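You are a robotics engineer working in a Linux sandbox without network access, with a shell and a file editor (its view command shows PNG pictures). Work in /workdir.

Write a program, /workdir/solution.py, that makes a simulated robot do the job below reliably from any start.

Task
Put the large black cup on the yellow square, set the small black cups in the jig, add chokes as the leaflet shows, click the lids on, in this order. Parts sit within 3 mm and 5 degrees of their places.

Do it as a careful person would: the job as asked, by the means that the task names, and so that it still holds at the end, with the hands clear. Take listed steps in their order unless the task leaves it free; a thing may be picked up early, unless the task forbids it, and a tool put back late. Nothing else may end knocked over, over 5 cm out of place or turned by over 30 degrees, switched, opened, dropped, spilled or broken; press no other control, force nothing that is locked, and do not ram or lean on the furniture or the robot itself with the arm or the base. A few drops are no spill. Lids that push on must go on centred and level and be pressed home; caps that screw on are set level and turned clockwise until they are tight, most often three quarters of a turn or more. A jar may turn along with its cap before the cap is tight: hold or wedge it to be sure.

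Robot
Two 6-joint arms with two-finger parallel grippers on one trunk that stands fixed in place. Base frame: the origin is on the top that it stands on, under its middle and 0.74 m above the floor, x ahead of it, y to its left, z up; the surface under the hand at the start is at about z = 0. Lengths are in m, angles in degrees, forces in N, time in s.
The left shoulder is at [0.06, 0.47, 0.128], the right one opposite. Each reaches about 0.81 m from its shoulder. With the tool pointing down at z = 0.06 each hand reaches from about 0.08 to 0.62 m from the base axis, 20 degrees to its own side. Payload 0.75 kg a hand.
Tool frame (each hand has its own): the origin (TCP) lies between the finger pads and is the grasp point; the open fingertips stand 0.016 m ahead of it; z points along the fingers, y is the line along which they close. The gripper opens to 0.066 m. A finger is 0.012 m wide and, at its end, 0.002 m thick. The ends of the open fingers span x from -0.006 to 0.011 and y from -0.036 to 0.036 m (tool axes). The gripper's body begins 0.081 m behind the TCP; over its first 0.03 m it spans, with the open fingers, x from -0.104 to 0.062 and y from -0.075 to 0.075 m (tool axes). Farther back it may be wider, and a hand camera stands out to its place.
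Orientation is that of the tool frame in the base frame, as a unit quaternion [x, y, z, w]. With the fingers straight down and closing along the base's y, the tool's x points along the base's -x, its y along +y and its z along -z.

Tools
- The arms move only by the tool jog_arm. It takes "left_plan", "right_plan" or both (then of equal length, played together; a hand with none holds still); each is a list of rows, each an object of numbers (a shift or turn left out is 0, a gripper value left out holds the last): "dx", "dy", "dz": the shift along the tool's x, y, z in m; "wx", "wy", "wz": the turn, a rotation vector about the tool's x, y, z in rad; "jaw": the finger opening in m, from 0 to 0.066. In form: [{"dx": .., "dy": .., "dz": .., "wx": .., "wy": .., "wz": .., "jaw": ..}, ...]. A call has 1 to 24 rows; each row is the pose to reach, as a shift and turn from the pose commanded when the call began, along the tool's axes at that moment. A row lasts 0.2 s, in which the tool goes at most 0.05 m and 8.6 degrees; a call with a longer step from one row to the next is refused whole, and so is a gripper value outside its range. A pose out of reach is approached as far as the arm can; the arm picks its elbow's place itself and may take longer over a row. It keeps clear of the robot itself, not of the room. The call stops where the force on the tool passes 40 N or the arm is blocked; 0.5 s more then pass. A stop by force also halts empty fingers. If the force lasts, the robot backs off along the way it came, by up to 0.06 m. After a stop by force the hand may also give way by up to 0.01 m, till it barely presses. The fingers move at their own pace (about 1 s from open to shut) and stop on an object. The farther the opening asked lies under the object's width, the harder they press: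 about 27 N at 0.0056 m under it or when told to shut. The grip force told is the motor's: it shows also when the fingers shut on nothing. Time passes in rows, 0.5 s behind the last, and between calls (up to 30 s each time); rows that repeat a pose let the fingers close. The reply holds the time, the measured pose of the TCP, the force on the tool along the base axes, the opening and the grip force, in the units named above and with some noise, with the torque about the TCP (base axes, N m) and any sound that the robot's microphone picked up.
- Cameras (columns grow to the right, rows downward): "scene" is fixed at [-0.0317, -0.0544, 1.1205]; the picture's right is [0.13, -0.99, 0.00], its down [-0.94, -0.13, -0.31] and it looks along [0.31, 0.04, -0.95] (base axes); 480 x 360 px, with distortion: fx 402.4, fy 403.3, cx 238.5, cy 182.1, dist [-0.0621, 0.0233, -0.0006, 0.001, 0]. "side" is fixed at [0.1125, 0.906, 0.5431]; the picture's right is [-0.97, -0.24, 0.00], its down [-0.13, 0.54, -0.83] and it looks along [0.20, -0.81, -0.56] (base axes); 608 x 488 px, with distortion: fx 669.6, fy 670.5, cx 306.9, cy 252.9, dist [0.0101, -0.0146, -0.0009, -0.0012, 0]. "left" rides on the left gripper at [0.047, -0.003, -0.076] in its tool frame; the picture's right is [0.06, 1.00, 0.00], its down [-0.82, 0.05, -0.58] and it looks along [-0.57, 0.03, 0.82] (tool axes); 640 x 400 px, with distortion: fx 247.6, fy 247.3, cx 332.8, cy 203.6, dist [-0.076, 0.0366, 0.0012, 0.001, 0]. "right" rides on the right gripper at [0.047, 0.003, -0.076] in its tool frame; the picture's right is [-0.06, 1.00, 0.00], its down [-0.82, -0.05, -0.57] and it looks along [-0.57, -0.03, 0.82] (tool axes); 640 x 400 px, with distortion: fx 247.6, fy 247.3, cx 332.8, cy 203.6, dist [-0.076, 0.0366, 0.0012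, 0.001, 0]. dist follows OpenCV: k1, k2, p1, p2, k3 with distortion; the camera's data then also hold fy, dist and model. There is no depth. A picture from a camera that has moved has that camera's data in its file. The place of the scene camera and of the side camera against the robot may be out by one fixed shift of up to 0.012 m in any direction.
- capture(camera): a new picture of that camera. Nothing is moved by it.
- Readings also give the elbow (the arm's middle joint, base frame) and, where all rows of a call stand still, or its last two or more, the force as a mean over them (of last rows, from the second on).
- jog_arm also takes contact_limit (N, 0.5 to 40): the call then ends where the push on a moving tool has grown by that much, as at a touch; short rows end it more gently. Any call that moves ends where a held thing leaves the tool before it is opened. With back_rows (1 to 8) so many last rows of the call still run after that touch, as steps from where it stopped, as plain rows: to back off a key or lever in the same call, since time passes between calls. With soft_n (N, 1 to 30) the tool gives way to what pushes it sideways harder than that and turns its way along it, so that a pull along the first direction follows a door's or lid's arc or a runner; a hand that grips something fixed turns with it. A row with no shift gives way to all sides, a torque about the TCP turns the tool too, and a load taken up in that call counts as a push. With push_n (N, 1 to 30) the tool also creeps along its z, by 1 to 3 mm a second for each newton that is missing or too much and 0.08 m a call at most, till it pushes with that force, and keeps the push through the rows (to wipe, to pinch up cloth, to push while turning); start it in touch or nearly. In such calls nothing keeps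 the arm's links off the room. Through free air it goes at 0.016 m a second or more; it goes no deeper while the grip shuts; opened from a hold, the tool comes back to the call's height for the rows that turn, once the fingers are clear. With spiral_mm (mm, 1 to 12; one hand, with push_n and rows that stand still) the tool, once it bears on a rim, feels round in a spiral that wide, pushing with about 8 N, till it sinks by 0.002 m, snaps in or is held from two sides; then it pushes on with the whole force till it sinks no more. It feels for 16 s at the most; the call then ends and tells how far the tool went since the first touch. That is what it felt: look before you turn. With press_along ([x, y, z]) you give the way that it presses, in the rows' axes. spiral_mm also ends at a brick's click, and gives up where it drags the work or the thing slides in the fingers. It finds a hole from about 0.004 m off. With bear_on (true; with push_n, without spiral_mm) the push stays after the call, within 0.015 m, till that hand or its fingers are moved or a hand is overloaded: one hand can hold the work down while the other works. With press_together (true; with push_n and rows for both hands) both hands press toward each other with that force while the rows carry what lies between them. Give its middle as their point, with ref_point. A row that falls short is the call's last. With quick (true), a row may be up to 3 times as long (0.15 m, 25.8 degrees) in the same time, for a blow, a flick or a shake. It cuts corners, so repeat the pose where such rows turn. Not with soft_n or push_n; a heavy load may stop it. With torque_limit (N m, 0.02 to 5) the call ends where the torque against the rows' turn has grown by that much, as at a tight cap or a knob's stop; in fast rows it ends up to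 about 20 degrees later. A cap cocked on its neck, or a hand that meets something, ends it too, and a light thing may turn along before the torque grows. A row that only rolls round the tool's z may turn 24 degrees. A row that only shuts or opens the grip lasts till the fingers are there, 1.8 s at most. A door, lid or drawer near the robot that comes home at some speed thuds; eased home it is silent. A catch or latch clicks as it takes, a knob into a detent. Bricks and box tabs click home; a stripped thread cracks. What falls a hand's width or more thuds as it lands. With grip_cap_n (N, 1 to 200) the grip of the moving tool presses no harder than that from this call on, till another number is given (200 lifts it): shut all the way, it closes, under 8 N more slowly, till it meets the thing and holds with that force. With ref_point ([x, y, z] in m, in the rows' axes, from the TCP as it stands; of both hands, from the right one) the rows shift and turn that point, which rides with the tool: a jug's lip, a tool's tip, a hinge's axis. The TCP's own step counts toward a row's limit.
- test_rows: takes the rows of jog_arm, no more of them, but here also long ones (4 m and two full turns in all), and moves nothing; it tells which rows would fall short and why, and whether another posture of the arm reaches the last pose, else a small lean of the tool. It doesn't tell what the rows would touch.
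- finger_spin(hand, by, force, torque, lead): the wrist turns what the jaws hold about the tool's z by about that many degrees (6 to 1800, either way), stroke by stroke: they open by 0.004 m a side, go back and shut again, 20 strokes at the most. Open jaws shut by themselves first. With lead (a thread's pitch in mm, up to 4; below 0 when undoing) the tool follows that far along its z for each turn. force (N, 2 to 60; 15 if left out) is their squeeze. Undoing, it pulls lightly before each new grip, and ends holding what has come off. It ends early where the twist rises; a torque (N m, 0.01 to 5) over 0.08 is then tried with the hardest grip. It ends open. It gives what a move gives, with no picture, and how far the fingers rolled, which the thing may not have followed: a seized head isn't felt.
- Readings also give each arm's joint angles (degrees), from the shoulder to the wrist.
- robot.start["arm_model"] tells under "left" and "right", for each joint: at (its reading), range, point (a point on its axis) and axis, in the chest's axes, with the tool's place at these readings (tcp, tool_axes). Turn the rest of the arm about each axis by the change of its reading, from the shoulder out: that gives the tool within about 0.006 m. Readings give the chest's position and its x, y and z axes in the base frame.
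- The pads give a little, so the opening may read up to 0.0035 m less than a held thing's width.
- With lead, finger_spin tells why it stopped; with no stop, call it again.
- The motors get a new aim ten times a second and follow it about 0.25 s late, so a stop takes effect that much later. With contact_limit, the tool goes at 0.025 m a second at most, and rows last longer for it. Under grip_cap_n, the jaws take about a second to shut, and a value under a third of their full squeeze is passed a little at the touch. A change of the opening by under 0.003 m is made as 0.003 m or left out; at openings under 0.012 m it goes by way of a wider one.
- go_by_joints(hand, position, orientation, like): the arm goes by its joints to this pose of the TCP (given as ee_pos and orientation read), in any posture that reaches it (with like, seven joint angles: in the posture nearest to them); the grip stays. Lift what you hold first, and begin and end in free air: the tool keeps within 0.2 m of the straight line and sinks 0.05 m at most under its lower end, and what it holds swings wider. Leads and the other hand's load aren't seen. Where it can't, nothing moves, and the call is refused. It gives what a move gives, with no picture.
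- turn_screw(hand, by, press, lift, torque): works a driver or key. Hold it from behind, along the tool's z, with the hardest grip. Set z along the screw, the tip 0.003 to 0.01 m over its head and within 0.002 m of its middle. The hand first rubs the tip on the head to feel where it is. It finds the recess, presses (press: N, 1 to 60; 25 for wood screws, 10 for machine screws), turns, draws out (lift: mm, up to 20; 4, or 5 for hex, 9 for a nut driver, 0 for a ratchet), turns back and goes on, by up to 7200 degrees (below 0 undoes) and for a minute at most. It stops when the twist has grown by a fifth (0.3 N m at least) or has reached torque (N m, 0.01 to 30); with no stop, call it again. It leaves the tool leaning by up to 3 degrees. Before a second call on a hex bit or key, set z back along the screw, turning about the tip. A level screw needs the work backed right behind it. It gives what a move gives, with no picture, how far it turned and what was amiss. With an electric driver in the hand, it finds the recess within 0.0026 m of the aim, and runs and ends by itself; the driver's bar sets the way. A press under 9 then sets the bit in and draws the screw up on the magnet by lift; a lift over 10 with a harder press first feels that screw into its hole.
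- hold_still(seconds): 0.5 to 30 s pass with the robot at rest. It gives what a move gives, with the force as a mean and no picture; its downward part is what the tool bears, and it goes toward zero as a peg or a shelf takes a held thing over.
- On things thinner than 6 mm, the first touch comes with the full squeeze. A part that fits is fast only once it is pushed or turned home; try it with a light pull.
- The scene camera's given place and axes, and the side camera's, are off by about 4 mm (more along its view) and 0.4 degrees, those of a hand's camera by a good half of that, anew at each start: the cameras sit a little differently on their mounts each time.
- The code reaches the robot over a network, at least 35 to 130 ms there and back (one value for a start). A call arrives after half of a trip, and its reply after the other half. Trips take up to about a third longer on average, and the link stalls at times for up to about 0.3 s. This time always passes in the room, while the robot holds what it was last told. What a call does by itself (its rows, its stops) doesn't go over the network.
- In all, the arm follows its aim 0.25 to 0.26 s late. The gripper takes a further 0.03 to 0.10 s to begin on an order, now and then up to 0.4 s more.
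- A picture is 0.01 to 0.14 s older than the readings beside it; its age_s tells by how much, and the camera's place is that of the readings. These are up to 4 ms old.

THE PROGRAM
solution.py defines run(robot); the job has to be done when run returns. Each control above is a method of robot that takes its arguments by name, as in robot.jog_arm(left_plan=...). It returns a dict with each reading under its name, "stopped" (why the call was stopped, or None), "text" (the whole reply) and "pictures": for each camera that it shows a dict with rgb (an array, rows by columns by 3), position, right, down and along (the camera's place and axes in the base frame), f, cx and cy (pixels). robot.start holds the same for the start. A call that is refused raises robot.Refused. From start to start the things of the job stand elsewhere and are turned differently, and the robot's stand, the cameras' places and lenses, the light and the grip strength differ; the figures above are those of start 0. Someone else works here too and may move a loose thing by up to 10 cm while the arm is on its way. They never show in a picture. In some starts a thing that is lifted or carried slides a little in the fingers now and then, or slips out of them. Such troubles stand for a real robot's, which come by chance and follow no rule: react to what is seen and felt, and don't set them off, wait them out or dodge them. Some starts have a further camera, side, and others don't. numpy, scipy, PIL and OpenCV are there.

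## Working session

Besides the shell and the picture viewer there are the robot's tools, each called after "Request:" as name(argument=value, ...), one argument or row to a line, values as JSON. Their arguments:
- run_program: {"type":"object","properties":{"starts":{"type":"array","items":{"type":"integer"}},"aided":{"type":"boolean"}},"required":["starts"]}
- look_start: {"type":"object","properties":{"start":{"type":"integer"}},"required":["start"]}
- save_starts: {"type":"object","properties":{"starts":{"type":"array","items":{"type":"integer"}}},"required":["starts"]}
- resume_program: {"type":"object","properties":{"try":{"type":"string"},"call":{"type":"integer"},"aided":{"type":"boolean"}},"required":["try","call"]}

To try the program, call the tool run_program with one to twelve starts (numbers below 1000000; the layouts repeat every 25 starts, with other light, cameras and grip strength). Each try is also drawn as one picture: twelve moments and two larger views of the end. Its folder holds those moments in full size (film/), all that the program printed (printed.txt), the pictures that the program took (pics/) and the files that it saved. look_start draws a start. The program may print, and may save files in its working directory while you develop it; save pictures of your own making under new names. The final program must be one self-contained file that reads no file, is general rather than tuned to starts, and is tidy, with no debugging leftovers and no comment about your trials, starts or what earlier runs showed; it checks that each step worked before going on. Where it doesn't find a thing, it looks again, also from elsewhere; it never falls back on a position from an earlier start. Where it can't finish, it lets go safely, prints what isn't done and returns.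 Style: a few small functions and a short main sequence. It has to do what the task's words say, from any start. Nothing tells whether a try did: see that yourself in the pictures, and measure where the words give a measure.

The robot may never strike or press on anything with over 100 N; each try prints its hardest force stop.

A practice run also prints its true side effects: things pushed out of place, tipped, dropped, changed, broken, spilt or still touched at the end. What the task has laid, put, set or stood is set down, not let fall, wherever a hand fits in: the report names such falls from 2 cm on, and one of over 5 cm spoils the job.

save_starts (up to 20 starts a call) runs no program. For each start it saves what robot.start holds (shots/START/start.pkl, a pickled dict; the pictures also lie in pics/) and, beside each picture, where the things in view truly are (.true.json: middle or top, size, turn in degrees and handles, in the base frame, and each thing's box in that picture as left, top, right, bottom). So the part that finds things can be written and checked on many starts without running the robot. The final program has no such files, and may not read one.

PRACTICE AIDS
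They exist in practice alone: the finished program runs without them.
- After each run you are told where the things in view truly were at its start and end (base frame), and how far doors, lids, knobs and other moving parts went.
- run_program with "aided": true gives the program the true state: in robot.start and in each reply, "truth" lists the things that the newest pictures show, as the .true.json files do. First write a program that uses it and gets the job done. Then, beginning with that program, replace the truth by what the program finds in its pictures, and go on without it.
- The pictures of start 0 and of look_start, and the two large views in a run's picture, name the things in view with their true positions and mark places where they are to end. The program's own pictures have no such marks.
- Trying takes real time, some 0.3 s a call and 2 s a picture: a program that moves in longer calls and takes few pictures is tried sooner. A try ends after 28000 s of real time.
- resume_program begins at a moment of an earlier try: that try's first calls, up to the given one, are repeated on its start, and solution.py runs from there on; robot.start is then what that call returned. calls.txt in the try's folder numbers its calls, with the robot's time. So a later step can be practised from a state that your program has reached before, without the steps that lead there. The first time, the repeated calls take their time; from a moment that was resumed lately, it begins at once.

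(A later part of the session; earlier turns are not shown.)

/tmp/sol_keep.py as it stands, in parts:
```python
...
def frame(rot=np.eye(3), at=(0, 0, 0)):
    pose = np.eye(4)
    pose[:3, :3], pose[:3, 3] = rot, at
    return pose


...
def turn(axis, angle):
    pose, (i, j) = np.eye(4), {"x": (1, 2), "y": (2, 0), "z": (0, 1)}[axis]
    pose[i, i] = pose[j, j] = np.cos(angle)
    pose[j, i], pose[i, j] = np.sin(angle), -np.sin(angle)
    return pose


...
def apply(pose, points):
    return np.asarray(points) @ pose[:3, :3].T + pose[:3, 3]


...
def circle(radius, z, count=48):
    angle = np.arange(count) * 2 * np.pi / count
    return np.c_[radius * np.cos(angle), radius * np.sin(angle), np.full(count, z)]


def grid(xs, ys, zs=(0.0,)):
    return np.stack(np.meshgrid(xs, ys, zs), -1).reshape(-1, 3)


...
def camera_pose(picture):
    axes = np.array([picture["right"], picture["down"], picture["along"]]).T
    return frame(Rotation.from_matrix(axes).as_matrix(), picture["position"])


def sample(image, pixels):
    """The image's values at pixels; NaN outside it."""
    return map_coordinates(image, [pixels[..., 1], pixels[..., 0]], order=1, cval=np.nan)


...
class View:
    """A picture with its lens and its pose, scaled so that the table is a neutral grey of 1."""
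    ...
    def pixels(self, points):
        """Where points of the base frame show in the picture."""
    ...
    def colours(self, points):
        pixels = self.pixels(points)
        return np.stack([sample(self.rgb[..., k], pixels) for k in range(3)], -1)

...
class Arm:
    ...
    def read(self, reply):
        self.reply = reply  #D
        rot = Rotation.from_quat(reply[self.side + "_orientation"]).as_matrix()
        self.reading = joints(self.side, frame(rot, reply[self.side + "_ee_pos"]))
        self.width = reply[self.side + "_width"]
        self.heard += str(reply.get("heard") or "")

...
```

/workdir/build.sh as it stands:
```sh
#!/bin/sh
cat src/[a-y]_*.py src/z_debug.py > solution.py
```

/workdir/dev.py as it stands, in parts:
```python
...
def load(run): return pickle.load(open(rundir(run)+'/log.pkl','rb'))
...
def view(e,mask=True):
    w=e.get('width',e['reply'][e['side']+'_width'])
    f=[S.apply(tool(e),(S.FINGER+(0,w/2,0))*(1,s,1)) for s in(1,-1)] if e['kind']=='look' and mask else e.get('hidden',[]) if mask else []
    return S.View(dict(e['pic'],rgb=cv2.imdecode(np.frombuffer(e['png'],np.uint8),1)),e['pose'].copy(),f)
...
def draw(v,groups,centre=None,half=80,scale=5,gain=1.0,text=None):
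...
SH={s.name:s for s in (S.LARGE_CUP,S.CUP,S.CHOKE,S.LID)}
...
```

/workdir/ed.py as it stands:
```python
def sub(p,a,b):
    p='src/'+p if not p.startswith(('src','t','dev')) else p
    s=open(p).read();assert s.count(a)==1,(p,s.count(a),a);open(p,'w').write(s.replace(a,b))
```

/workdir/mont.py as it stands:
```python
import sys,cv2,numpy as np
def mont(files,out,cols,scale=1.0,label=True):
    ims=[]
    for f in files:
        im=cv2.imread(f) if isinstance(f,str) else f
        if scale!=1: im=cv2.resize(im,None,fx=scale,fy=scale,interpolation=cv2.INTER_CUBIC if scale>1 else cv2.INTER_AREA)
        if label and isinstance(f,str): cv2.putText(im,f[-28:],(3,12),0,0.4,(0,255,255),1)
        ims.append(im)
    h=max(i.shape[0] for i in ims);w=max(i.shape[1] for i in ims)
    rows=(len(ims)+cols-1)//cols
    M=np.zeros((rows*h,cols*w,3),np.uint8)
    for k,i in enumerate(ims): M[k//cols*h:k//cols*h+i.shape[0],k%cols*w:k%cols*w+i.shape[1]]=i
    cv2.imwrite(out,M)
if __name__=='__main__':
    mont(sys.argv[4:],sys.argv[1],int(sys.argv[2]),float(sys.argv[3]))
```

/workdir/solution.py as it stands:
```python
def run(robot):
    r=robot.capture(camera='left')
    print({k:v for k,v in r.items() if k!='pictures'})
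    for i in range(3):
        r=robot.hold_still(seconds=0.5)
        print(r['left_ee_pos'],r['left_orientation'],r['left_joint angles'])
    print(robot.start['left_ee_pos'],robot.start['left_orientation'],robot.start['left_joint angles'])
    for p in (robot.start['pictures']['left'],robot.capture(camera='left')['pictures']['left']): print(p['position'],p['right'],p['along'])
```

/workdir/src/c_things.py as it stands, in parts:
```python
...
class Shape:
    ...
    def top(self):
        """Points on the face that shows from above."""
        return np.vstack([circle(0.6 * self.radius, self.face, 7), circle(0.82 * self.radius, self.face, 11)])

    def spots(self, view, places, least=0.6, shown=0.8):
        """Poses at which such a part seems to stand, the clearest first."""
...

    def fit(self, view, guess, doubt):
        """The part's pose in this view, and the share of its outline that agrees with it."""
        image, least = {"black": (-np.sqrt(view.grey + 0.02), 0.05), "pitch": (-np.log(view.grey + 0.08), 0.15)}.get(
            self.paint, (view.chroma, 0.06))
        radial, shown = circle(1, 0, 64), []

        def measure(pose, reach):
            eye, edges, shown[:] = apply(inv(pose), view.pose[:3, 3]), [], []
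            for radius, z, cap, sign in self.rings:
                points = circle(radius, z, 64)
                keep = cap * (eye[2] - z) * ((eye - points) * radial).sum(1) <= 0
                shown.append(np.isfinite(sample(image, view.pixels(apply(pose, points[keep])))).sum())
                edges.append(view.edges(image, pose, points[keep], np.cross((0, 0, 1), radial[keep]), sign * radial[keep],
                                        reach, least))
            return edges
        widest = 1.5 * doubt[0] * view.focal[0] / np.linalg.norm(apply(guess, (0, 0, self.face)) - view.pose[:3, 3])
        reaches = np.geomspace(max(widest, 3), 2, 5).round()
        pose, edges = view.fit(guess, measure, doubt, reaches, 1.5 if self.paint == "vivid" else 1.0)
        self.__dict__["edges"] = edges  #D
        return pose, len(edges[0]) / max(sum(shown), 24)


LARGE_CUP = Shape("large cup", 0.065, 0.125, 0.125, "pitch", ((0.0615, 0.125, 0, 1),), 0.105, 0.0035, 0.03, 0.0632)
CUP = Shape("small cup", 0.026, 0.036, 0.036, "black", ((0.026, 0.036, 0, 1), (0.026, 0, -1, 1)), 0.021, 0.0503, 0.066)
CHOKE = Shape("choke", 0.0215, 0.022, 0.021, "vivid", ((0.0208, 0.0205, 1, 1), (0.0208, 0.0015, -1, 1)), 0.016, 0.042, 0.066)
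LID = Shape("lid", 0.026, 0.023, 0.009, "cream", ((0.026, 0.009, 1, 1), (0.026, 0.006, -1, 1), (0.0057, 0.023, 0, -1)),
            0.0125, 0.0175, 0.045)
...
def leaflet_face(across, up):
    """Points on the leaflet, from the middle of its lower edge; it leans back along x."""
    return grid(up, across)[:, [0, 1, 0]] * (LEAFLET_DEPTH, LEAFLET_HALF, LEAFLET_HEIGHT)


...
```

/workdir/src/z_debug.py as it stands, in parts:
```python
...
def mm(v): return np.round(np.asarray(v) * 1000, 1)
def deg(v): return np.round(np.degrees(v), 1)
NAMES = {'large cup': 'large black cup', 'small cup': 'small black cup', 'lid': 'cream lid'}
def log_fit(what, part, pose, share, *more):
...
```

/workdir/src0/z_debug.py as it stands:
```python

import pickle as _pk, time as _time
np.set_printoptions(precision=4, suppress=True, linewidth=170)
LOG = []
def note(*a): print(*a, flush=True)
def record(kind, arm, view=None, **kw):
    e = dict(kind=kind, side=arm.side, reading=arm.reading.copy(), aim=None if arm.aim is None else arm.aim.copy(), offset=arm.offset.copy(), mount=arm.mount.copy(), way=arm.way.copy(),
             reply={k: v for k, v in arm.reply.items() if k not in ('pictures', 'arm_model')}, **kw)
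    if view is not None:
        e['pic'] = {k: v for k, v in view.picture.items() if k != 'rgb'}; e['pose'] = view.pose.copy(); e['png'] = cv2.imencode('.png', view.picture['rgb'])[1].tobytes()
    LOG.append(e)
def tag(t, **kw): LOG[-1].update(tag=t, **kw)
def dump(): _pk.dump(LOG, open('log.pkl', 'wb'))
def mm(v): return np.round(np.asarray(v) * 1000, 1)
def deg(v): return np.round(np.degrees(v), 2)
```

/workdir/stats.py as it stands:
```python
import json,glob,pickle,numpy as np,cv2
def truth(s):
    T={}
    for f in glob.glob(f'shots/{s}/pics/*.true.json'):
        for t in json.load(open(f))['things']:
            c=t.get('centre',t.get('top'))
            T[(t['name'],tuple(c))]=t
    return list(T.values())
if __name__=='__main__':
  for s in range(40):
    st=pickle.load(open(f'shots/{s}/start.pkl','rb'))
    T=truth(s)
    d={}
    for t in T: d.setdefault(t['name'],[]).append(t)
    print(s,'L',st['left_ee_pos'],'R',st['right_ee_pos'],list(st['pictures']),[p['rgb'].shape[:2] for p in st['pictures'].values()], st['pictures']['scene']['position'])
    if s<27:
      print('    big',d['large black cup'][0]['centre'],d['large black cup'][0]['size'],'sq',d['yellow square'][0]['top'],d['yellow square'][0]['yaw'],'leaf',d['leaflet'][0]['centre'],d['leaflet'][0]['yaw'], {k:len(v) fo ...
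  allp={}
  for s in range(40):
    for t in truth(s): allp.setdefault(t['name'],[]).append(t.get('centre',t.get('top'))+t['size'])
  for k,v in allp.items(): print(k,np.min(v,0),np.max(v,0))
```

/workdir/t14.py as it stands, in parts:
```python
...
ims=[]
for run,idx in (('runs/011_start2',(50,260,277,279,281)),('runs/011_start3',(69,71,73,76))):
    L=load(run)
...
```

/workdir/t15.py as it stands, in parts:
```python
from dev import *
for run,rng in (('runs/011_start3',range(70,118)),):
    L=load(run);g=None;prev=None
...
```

```bash
cd /workdir; python - <<'EOF'
from ed import sub
s=open('src/c_things.py').read()
a=s.index('    def fit(self, view, guess, doubt):');b=s.index('LARGE_CUP = ')
s=s[:a]+'''    def outline(self, view, pose):
        """The points of the round edges that show in the view, with the outward direction at each."""
        eye, radial, rows = apply(inv(pose), view.pose[:3, 3]), circle(1, 0, 64), []
        for radius, z, cap, sign in self.rings:
            points = circle(radius, z, 64)
            shown = np.isfinite(sample(view.grey, view.pixels(apply(pose, points))))
            rows.append(np.c_[points, sign * radial][shown & (cap * (eye[2] - z) * ((eye - points) * radial).sum(1) <= 0)])
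        return np.hsplit(np.vstack(rows), 2)

    def fit(self, view, guess, doubt):
        """The part's pose in this view, and the share of its outline that agrees with it."""
        image, least = (-np.sqrt(view.grey + 0.02), 0.05) if self.paint in ("black", "pitch") else (view.chroma, 0.06)
        pixel = np.linalg.norm(apply(guess, (0, 0, self.face)) - view.pose[:3, 3]) / view.focal[0]
        across = np.linspace(-1, 1, 13)
        for scale in (1.5, 0.5):
            shifts = scale * np.array(doubt[:3]) * grid(across, across, (-1, -0.5, 0, 0.5, 1))
            points, outward = self.outline(view, guess)
            step = outward * max(pixel, scale * doubt[0] / 10)
            inner, outer = (sample(image, view.pixels(apply(guess, shifts[:, None] + points + sign * step))) for sign in (-1, 1))
            votes = np.nan_to_num(np.clip((inner - outer) / (3 * least), 0, 1)).sum(1)
            guess = guess @ frame(at=shifts[np.argmax(votes - 2 * ((shifts / doubt[:3])**2).sum(1))])

        def measure(pose, reach):
            points, outward = self.outline(view, pose)
            return [view.edges(image, pose, points, np.cross((0, 0, 1), outward), outward, reach, least)]
        pose, edges = view.fit(guess, measure, doubt, (3, 2, 2), 1.5 if self.paint == "vivid" else 1.0)
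        self.__dict__["edges"] = edges  #D
        return pose, len(edges[0]) / max(len(self.outline(view, pose)[0]), 24)


'''+s[b:]
open('src/c_things.py','w').write(s)
sub('c_things.py','((0.0615, 0.125, 0, 1),), 0.105','((0.0615, 0.125, 0, 1), (0.065, 0.125, 1, 1)),\n                  0.105')
EOF
./build.sh; cat > t12.py <<'EOF'
from dev import *
import dataclasses,time
rs=np.random.RandomState(0)
Ls={r:load(r) for r in ('runs/010_start2','runs/010_start3','runs/011_start2','runs/011_start3')}
for rings in (((0.0615,.125,0,1),(0.065,.125,1,1)),((0.0615,.125,0,1),(0.065,.125,0,1)),((0.062,.125,0,1),(0.065,.125,0,1))):
  print(rings);sh=dataclasses.replace(S.LARGE_CUP,rings=rings)
  for run,idx in (('runs/010_start2',(46,48,50,52)),('runs/010_start3',(40,42,44,46)),('runs/011_start2',(46,48,50,277,279)),('runs/011_start3',(69,71,73,96,98,100,120,122))):
    L=Ls[run]
    for i in idx:
        e=L[i];v=view(e)
        t=[t for t in e['truth'] if t['name']=='large black cup'][0]
        c=np.r_[t['centre'][:2],0];t0=time.time()
        R=[sh.fit(v,S.frame(at=c+np.r_[rs.randn(2)*.003,0]),S.ON_TABLE) for k in range(4)]
        E=np.array([p[:3,3]-c for p,s in R])
        print(i,S.mm(np.median(E,0)),'±%.1f'%(np.ptp(E,axis=0).max()*1000),round(min(s for p,s in R),2),end=' | ')
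    print()
print((time.time()-t0)/4)
EOF
python t12.py
```

```text
((0.0615, 0.125, 0, 1), (0.065, 0.125, 1, 1))
46 [-1.4 -2.2 -1.9] ±0.9 0.53 | 48 [ 0.7 -1.3 -3.4] ±3.7 0.75 | 50 [-1.2 -2.1 -1.8] ±3.4 0.68 | 52 [-1.1 -3.6 -0.8] ±3.3 0.5 | 
40 [ 0.9  3.2 -0.5] ±0.2 0.74 | 42 [ 4.6  4.5 -0.9] ±0.2 0.6 | 44 [0.3 1.8 1.3] ±0.2 0.57 | 46 [-5.5  0.5 -1.2] ±2.0 0.41 | 
46 [-1.2 -1.  -2.2] ±0.2 0.53 | 48 [-2.9 -1.5  0.4] ±3.6 0.72 | 50 [-3.1 -1.5 -0.7] ±0.0 0.65 | 277 [-0.3 -0.6 -2.8] ±1.0 0.47 | 279 [-0.9 -0.9 -2.1] ±0.1 0.87 | 
69 [-0.8  1.3  0.5] ±2.0 0.36 | 71 [ 0.8  2.3 -1.1] ±0.1 0.9 | 73 [ 0.6  2.4 -0.6] ±0.0 0.81 | 96 [-1.5  1.   0.7] ±1.0 0.38 | 98 [ 0.3  2.5 -0.8] ±0.2 0.86 | 100 [ 0.1  2.6 -0.4] ±0.0 0.86 | 120 [-0.5  1.4  0. ] ±2.0 0.38 | 122 [ 0.3  2.6 -1. ] ±0.3 0.87 | 
((0.0615, 0.125, 0, 1), (0.065, 0.125, 0, 1))
46 [-0.5 -2.1 -3.1] ±1.9 0.49 | 48 [-0.9 -2.  -1.6] ±3.7 0.65 | 50 [ 0.7 -1.5 -2. ] ±2.1 0.57 | 52 [ 0.5 -1.5 -2.5] ±1.1 0.47 | 
40 [ 5.   4.  -1.8] ±0.0 0.59 | 42 [1.6 3.6 0.4] ±3.1 0.58 | 44 [0.3 1.8 1.3] ±3.5 0.53 | 46 [-4.1  2.4 -1.2] ±6.7 0.31 | 
46 [-1.1 -1.  -2.2] ±0.7 0.52 | 48 [ 0.3 -0.  -3.2] ±3.7 0.64 | 50 [ 0.4 -0.9 -0.9] ±0.1 0.61 | 277 [ 0.  -0.5 -3.1] ±0.2 0.59 | 279 [-0.7 -0.7 -2.1] ±0.1 0.84 | 
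69 [ 0.8  1.9 -1.2] ±0.3 0.62 | 71 [ 1.   2.5 -1.2] ±0.1 0.84 | 73 [ 0.8  2.5 -0.7] ±0.1 0.8 | 96 [ 0.4  1.7 -1.3] ±0.9 0.58 | 98 [ 0.5  2.7 -0.8] ±0.1 0.85 | 100 [ 0.4  2.9 -0.6] ±0.0 0.71 | 120 [ 0.7  2.  -1.3] ±0.1 0.59 | 122 [ 0.5  2.8 -1. ] ±0.1 0.83 | 
((0.062, 0.125, 0, 1), (0.065, 0.125, 0, 1))
46 [-0.  -1.7 -4.1] ±0.6 0.52 | 48 [ 0.8 -0.9 -3.8] ±3.3 0.66 | 50 [ 0.6 -0.7 -3.4] ±1.9 0.71 | 52 [ 0.7 -1.1 -2.6] ±0.4 0.89 | 
40 [ 5.4  4.7 -2.5] ±0.6 0.67 | 42 [ 4.2  4.3 -0.7] ±1.1 0.58 | 44 [3.3 2.8 1.1] ±3.1 0.63 | 46 [-4.3  3.  -1.2] ±9.4 0.33 | 
46 [-0.2 -0.6 -3.8] ±1.0 0.52 | 48 [ 0.4  0.4 -3.7] ±0.0 0.84 | 50 [ 0.7 -0.6 -1.6] ±3.3 0.58 | 277 [ 0.  -0.2 -3.5] ±0.1 0.54 | 279 [-0.8 -0.6 -2.6] ±0.1 0.88 | 
69 [ 0.9  2.3 -2.1] ±0.1 0.59 | 71 [ 0.9  2.6 -1.6] ±0.0 0.91 | 73 [ 1.   2.6 -1.2] ±0.0 0.93 | 96 [ 0.4  2.  -2. ] ±0.5 0.55 | 98 [ 0.3  2.7 -1.4] ±0.0 0.91 | 100 [ 0.5  3.  -1.1] ±2.2 0.88 | 120 [ 0.7  2.3 -2. ] ±0.1 0.53 | 122 [ 0.4  2.8 -1.7] ±0.0 0.89 | 
0.02900141477584839
```

```bash
cd /workdir; cat > t16.py <<'EOF'
from dev import *
Ls={r:load(r) for r in ('runs/010_start2','runs/010_start3','runs/011_start2','runs/011_start3')}
ims=[]
for run,i,off in (('runs/010_start2',48,(-1.5,-2,-1)),('runs/010_start2',50,(-1.5,-2,-1)),('runs/011_start2',50,(-1.5,-1.5,-1)),('runs/011_start2',279,(-.7,-.7,-2.1)),('runs/011_start2',277,(0,-.5,-3.1)),('runs/011_start3',73,(.8,2.5,-.7)),('runs/011_start3',69,(.8,1.9,-1.2)),('runs/010_start3',44,(.3,1.8,1.3))):
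    e=Ls[run][i];v=view(e);t=[t for t in e['truth'] if t['name']=='large black cup'][0];c=np.r_[t['centre'][:2],0]+np.array(off)/1000
    R=np.arange(.05,.076,.0002);P=np.stack([S.circle(r,.125,900) for r in R])+c
    im=np.sqrt(np.clip(np.nan_to_num(v.colours(P)),0,1.3)/1.3)[...,::-1]*255;im=np.ascontiguousarray(im.astype(np.uint8))
    for r in (.0615,.065): im[int(round((r-.05)/.0002)),::8]=(0,0,255)
    cv2.putText(im,f'{run[-8:]} {i}',(3,14),0,.5,(0,255,255),1);ims.append(im)
mont(ims,'v/a.png',2)
EOF
python t16.py
```

```text
(no output)
```

View /workdir/v/a.png

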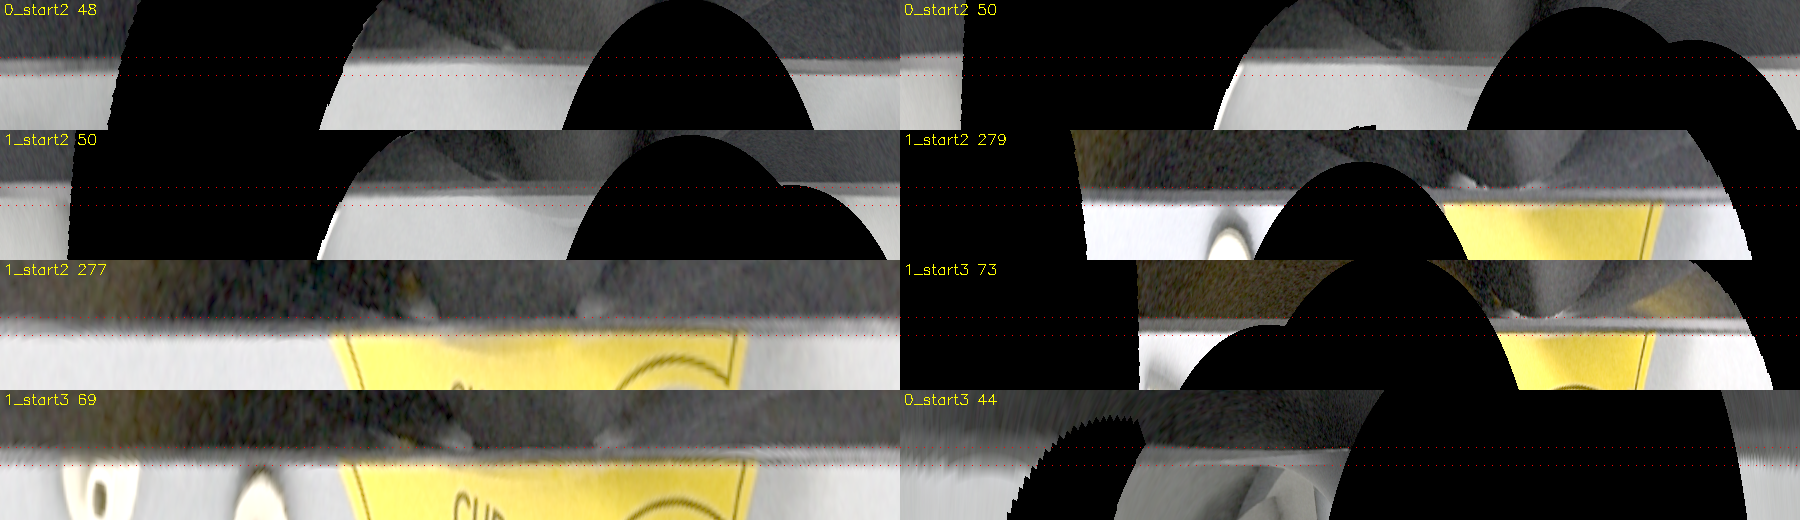

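```bash
cd /workdir; sed -i 's/^for rings in .*/for rings in [((a,.125,0,1),(b,.125,0,1)) for a,b in ((.0615,.064),(.062,.0645),(.0618,.0641))]:/' t12.py; python t12.py
```

```text
((0.0615, 0.125, 0, 1), (0.064, 0.125, 0, 1))
46 [-1.1 -2.5 -2.5] ±0.3 0.59 | 48 [ 0.  -1.7 -1.9] ±0.4 0.68 | 50 [-0.2 -1.6 -2.4] ±0.0 0.7 | 52 [-0.2 -1.9 -2. ] ±0.1 0.69 | 
40 [ 3.6  3.4 -1.2] ±0.8 0.77 | 42 [2.6 3.8 0.5] ±0.4 0.6 | 44 [2.8 3.4 1.2] ±0.3 0.67 | 46 [-6.1 -0.1 -1.2] ±8.2 0.33 | 
46 [-1.2 -1.7 -2.3] ±0.5 0.53 | 48 [-0.3 -0.2 -1.9] ±0.0 0.69 | 50 [-0.5 -0.3 -2.5] ±0.0 0.72 | 277 [-1.4 -0.6 -0.3] ±0.2 0.52 | 279 [-1.  -1.3 -0.8] ±0.0 0.82 | 
69 [-0.3  1.7  0.7] ±0.2 0.51 | 71 [0.9 1.9 0.3] ±0.1 0.83 | 73 [0.9 1.9 0.1] ±0.0 0.84 | 96 [-0.8  1.3  0.8] ±0.5 0.51 | 98 [0.2 2.1 0.3] ±0.2 0.84 | 100 [0.6 2.3 0.2] ±0.2 0.87 | 120 [-0.5  1.6  0.8] ±0.2 0.51 | 122 [0.2 2.3 0. ] ±0.2 0.77 | 
((0.062, 0.125, 0, 1), (0.0645, 0.125, 0, 1))
46 [-0.2 -1.9 -4. ] ±0.8 0.58 | 48 [ 0.4 -1.2 -2.9] ±0.5 0.66 | 50 [ 0.2 -1.2 -3.1] ±2.6 0.63 | 52 [ 0.2 -1.3 -2.7] ±0.8 0.72 | 
40 [ 4.6  4.3 -2.1] ±0.7 0.75 | 42 [ 3.4  4.  -0.1] ±0.2 0.6 | 44 [0.5 1.1 1.5] ±0.2 0.69 | 46 [-4.3  1.3 -1.2] ±5.0 0.42 | 
46 [-0.5 -1.1 -3.6] ±0.6 0.54 | 48 [ 0.1  0.2 -2.9] ±0.4 0.68 | 50 [-0.1  0.2 -3.3] ±2.0 0.65 | 277 [-0.7 -0.3 -2.1] ±0.1 0.53 | 279 [-0.7 -0.8 -1.9] ±0.0 0.81 | 
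69 [ 0.3  2.1 -1.1] ±0.3 0.5 | 71 [ 1.1  2.5 -0.9] ±0.1 0.81 | 73 [ 1.1  2.5 -0.8] ±0.1 0.8 | 96 [-0.2  1.8 -0.9] ±0.1 0.51 | 98 [ 0.5  2.6 -0.7] ±0.1 0.82 | 100 [ 0.7  2.8 -0.6] ±0.1 0.82 | 120 [ 0.1  2.1 -0.9] ±0.3 0.5 | 122 [ 0.5  2.8 -1. ] ±0.3 0.76 | 
((0.0618, 0.125, 0, 1), (0.0641, 0.125, 0, 1))
46 [-0.9 -2.2 -3. ] ±0.7 0.6 | 48 [ 0.1 -1.2 -2.5] ±0.1 0.55 | 50 [-0.2 -1.4 -2.6] ±0.0 0.55 | 52 [-0.2 -1.8 -2.1] ±1.7 0.5 | 
40 [ 3.3  3.3 -1. ] ±0.2 0.8 | 42 [2.6 3.7 0.5] ±0.0 0.62 | 44 [0.3 1.2 1.6] ±1.8 0.68 | 46 [-3.2  2.9 -1.2] ±8.6 0.32 | 
46 [-0.9 -1.1 -2.9] ±0.5 0.55 | 48 [-0.3 -0.5 -1.8] ±0.0 0.55 | 50 [-0.5 -0.1 -2.8] ±2.2 0.47 | 277 [-1.3 -0.6 -0.6] ±0.2 0.52 | 279 [-0.7 -1.2 -1.1] ±0.1 0.63 | 
69 [-0.2  1.9  0.2] ±0.6 0.49 | 71 [ 1.1  2.1 -0. ] ±0.1 0.65 | 73 [ 1.   2.  -0.3] ±0.0 0.62 | 96 [-0.7  1.5  0.3] ±0.2 0.52 | 98 [0.5 2.2 0.2] ±0.4 0.66 | 100 [ 0.8  2.4 -0.1] ±0.4 0.59 | 120 [-0.5  1.7  0.6] ±0.2 0.5 | 122 [ 0.6  2.4 -0.1] ±0.1 0.61 | 
0.030935704708099365
```

```bash
cd /workdir; python - <<'EOF'
from ed import sub
sub('c_things.py','((0.0615, 0.125, 0, 1), (0.065, 0.125, 1, 1)),\n                  0.105, 0.0035, 0.03, 0.0632)','((0.0615, 0.125, 0, 1), (0.064, 0.125, 0, 1)),\n                  0.105, 0.0035, 0.03, 0.0628)')
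EOF
./build.sh; cat > t17.py <<'EOF'
from dev import *
def kind(n): return 'choke' if 'choke' in n else {'large black cup':'large cup','small black cup':'small cup','cream lid':'lid'}.get(n)
R={};ims=[]
for run,rng in (('runs/010_start2',range(36,84)),('runs/010_start3',range(30,97)),('runs/010_start2',range(88,124))):
    L=load(run);known={}
    for i in rng:
        e=L[i]
        if 'png' not in e: continue
        v=view(e);eye=v.pose[:3,3]
        places=S.TABLE[(np.linalg.norm(S.TABLE-eye,axis=1)<1.9*eye[2])&np.isfinite(S.sample(v.grey,v.pixels(S.TABLE)))]
        lf=[t for x in L[:40] for t in x.get('truth') or [] if t['name']=='leaflet'][0];y=np.radians(lf['yaw']+90);lp=S.frame(at=(*(np.array(lf['centre'][:2])-0.0965*np.array([np.cos(y),np.sin(y)])),0))@S.turn('z',y)
        hull=cv2.convexHull(v.pixels(S.apply(lp,S.leaflet_face((-1,0,1),(0,.5,1)))).astype(np.float32))
        for sh in SH.values():
            for sc,p in sh.spots(v,places,0.5):
                if cv2.pointPolygonTest(hull,v.pixels(S.apply(p,(0,0,sh.face))).tolist(),False)>0: continue
                pose,share=sh.fit(v,p,S.ON_TABLE)
                d=min([np.linalg.norm(pose[:2,3]-t['centre'][:2]) for t in e['truth'] if kind(t['name'])==sh.name]+[1])
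                R.setdefault((sh.name,e['kind'],d<.02),[]).append((sc,share,d))
                if (d>=.02 and share>.25) or (d<.02 and share<.35):
                    px=v.pixels(S.apply(pose,(0,0,sh.face)));ims.append(draw(v,[(px,(0,0,255))],px,50,1.5,text=f"{sh.name[:5]} {int(d<.02)} {sc:.2f} {share:.2f}"))
for k in sorted(R):
    a=np.array(R[k]);print(k,len(a),'score',np.percentile(a[:,0],[0,10,50,100]).round(2),'share',np.percentile(a[:,1],[0,10,50,90,100]).round(2),S.mm(np.percentile(a[:,2],[50,100])))
mont(ims[:72],'v/a.png',12)
EOF
time python t17.py
```

```text
('choke', 'look', np.False_) 22 score [0.5  0.51 0.53 0.69] share [0.14 0.17 0.22 0.36 0.44] [648.1 878.3]
('choke', 'look', np.True_) 19 score [0.65 0.85 0.96 1.  ] share [0.42 0.54 0.77 0.94 1.  ] [ 3.  14.7]
('choke', 'scene', np.False_) 20 score [0.53 0.53 0.54 0.56] share [0.33 0.34 0.38 0.42 0.44] [658.1 659. ]
('choke', 'scene', np.True_) 97 score [0.6  0.85 0.96 1.  ] share [0.98 1.   1.   1.   1.04] [4.3 7.1]
('large cup', 'look', np.False_) 9 score [0.6  0.6  0.69 0.9 ] share [0.1  0.11 0.23 0.38 0.39] [125.6 612.5]
('large cup', 'look', np.True_) 10 score [0.95 0.96 1.   1.  ] share [0.6  0.62 0.85 0.9  0.93] [3.9 5. ]
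('large cup', 'scene', np.True_) 34 score [0.83 0.89 0.99 1.  ] share [0.88 0.91 0.97 0.98 0.98] [4.6 7.4]
('lid', 'look', np.True_) 26 score [0.54 0.9  0.95 1.  ] share [0.32 0.34 0.59 1.   1.  ] [2.4 8.1]
('lid', 'scene', np.True_) 132 score [0.57 0.83 0.9  0.97] share [0.35 0.37 0.98 1.   1.  ] [4.7 9.5]
('small cup', 'look', np.False_) 38 score [0.5  0.51 0.59 0.99] share [0.02 0.13 0.21 0.38 0.43] [140.6 532. ]
('small cup', 'look', np.True_) 28 score [0.85 0.96 0.99 1.  ] share [0.53 0.56 0.64 0.75 0.77] [2.8 7.5]
('small cup', 'scene', np.False_) 17 score [0.52 0.57 0.61 0.65] share [0.24 0.26 0.29 0.37 0.45] [247.5 583.2]
('small cup', 'scene', np.True_) 122 score [0.65 0.73 0.98 1.  ] share [0.68 0.74 0.81 0.98 1.  ] [ 4.2 10.1]
real	0m38.015s
user	0m37.106s
sys	0m0.997s
```

View /workdir/v/a.png

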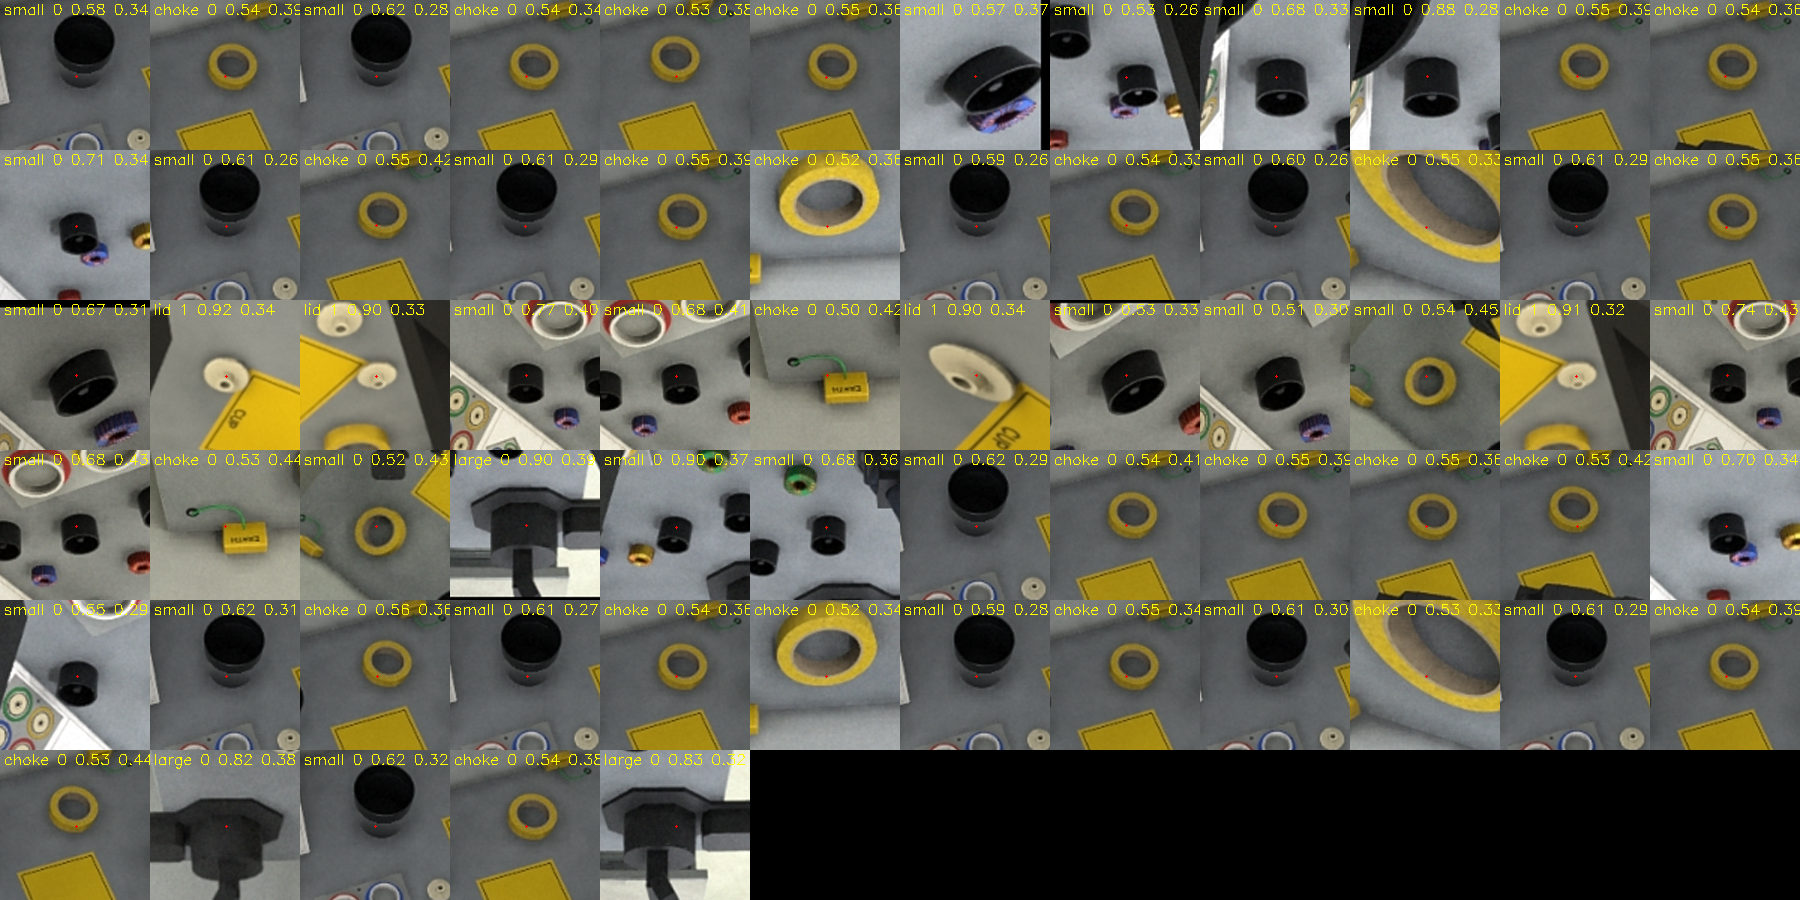

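```bash
cd /workdir; cat > t18.py <<'EOF'
from dev import *
from stats import truth
ims=[]
for s in range(40):
    st=pickle.load(open(f'shots/{s}/start.pkl','rb'));T=truth(s);out=[]
    for cam in ('scene','right'):
        p=st['pictures'][cam];v=S.View(p,S.camera_pose(p));C=[]
        for t in T:
            if t['name']=='cream lid':
                c=np.r_[t['centre'][:2],0];st_=np.arange(-.04,.041,.003)
                D=S.LID.spots(v,c+S.grid(st_,st_),.3)
                if D:
                    col=np.nanmedian(v.colours(S.apply(D[0][1],S.LID.top())),0);C.append(col)
                    if cam=='right' and len(C)==1: ims.append(draw(v,[],v.pixels(D[0][1][:3,3]),40,2,text=str(s)))
        out.append(np.median(C,0).round(2) if C else None)
    print(s,*out)
mont(ims,'v/a.png',10)
EOF
python t18.py
```

```text
0 [1.66 1.54 1.3 ] [1.67 1.55 1.31]
1 [1.62 1.5  1.27] [1.41 1.27 1.1 ]
2 [1.59 1.48 1.27] [1.61 1.48 1.26]
3 [1.23 1.15 0.97] [1.6  1.5  1.29]
4 [1.65 1.54 1.3 ] [1.66 1.56 1.32]
5 [1.63 1.52 1.29] [1.01 0.97 0.86]
6 [1.62 1.51 1.29] [1.58 1.48 1.27]
7 [1.49 1.39 1.21] [1.67 1.58 1.36]
8 [1.58 1.46 1.24] [1.83 1.68 1.43]
9 [1.5  1.39 1.19] [1.66 1.55 1.33]
10 [1.54 1.41 1.2 ] [1.75 1.61 1.37]
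11 [1.55 1.42 1.18] [2.71 2.5  2.17]
12 [1.44 1.34 1.12] [1.64 1.51 1.3 ]
13 [1.53 1.44 1.22] [1.71 1.59 1.33]
14 [1.65 1.54 1.29] [1.82 1.68 1.43]
15 [1.67 1.54 1.3 ] [1.61 1.5  1.28]
16 [1.51 1.4  1.21] [1.62 1.51 1.29]
17 [1.74 1.62 1.38] [1.9  1.8  1.53]
18 [1.6  1.48 1.25] None
19 [1.57 1.45 1.22] [1.59 1.44 1.18]
20 [1.57 1.44 1.27] [0.7  0.66 0.58]
21 [1.67 1.53 1.28] [1.37 1.26 1.05]
22 [1.44 1.36 1.2 ] [1.49 1.39 1.19]
23 [1.55 1.44 1.23] [1.6  1.46 1.23]
24 [1.54 1.43 1.22] [2.04 1.91 1.61]
25 [1.54 1.43 1.19] [1.39 1.29 1.06]
26 [1.64 1.51 1.28] [1.41 1.3  1.08]
27 [1.54 1.44 1.21] [1.72 1.6  1.37]
28 [1.43 1.34 1.15] [1.57 1.46 1.24]
29 [1.56 1.45 1.23] [1.86 1.74 1.49]
30 [1.63 1.53 1.29] [1.72 1.6  1.37]
31 [1.54 1.43 1.21] [1.35 1.26 1.06]
32 [1.55 1.44 1.2 ] [1.77 1.62 1.38]
33 [1.63 1.52 1.31] [1.8  1.66 1.4 ]
34 [1.48 1.38 1.17] [1.71 1.58 1.33]
35 [1.45 1.35 1.14] [1.79 1.66 1.45]
36 [1.54 1.42 1.2 ] [2.27 2.09 1.78]
37 [1.47 1.36 1.17] [1.77 1.62 1.37]
38 [1.55 1.43 1.22] [1.7  1.58 1.35]
39 [1.64 1.54 1.3 ] [1.78 1.65 1.39]
```

View /workdir/v/a.png

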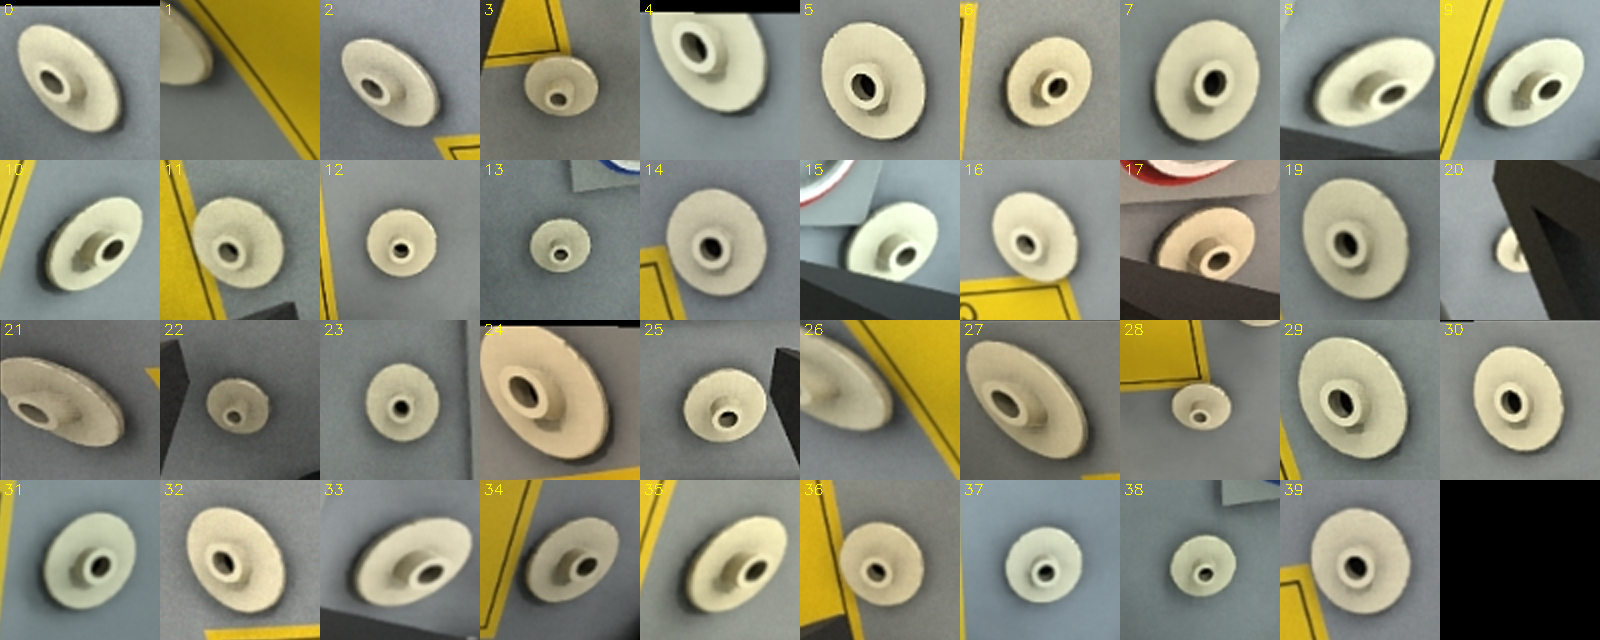

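```bash
cd /workdir; python - <<'EOF'
from ed import sub
sub('c_things.py','''        image, least = (-np.sqrt(view.grey + 0.02), 0.05) if self.paint in ("black", "pitch") else (view.chroma, 0.06)
''','''        image, least = self.contrast(view, guess), 0.05
''')
sub('c_things.py','''    def outline(self, view, pose):''','''    def contrast(self, view, guess):
        """An image that falls from the part to its surroundings."""
        if self.paint == "cream":
            own = np.ma.median(np.ma.masked_invalid(view.colours(apply(guess, self.top()))), 0).filled(1.5)
            return -0.4 * np.tanh(np.linalg.norm(view.rgb - own, axis=2))
        return view.chroma if self.paint == "vivid" else -np.sqrt(view.grey + 0.02)

    def outline(self, view, pose):''')
sub('c_things.py','((0.026, 0.009, 1, 1), (0.026, 0.006, -1, 1), (0.0057','((0.026, 0.009, 0, 1), (0.0057')
EOF
./build.sh; python t17.py | grep lid; cat show.py | head -30; python - <<'EOF'
import pickle
L=pickle.load(open('/workdir/runs/008_start3/log.pkl','rb'))
print([(i,e.get('tag')) for i,e in enumerate(L) if e.get('tag')], L[-1].keys())
EOF
```

```text
('lid', 'look', np.True_) 26 score [0.54 0.9  0.95 1.  ] share [0.55 0.93 1.   1.   1.  ] [2.7 8.7]
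('lid', 'scene', np.True_) 132 score [0.57 0.83 0.9  0.97] share [0.95 1.   1.   1.   1.  ] [4.6 8.8]
import sys,pickle,cv2,numpy as np
from mont import mont
def load(run): return pickle.load(open(f'runs/{run}/log.pkl','rb'))
def img(e): return cv2.imdecode(np.frombuffer(e['png'],np.uint8),1)
if __name__=='__main__':
    L=load(sys.argv[1]);cols=int(sys.argv[2]);sc=float(sys.argv[3]);crop=eval(sys.argv[4]);ims=[]
    for i,e in enumerate(L):
        if 'png' in e and any(str(i)==a or (not a.isdigit() and e.get('tag','').startswith(a)) for a in sys.argv[5:]):
            im=img(e)[...,::-1]
            if crop: im=im[crop[1]:crop[3],crop[0]:crop[2]]
            im=cv2.resize(im,None,fx=sc,fy=sc,interpolation=cv2.INTER_CUBIC if sc>1 else cv2.INTER_AREA);cv2.putText(im,f"{i} {e['side']} {e.get('tag','')}",(3,14),0,0.5,(0,255,255),1);ims.append(im)
    mont(ims,'v/a.png',cols)
[(33, 'small black cup high'), (35, 'small black cup mid'), (38, 'small black cup pre'), (40, 'small black cup shut'), (42, 'small black cup up'), (44, 'cup over'), (46, 'cup hover'), (49, 'cup near'), (56, 'cup down'), (59, 'cup left'), (62, 'red choke high'), (64, 'red choke mid'), (67, 'red choke high'), (69, 'red choke mid'), (72, 'red choke pre'), (74, 'red choke shut'), (76, 'red choke up'), (78, 'choke over'), (80, 'choke hover'), (83, 'choke near'), (84, 'choke side'), (96, 'choke down'), (97, 'choke side down'), (100, 'choke open'), (102, 'choke left'), (107, 'cream lid high'), (109, 'cream lid mid'), (112, 'cream lid pre'), (114, 'cream lid shut'), (116, 'cream lid up'), (121, 'lid over'), (123, 'lid hover'), (126, 'lid near'), (127, 'lid side'), (145, 'lid down'), (146, 'lid side down'), (150, 'lid left'), (151, 'lid left side'), (156, 'big far'), (158, 'big far2'), (160, 'big high'), (162,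 'big pre'), (164, 'big shut'), (166, 'big up'), (169, 'big over'), (179, 'big down'), (182, 'big left'), (184, 'big check')] dict_keys(['kind', 'side', 'reading', 'aim', 'offset', 'mount', 'way', 'reply', 'pic', 'pose', 'png', 'tag'])
```

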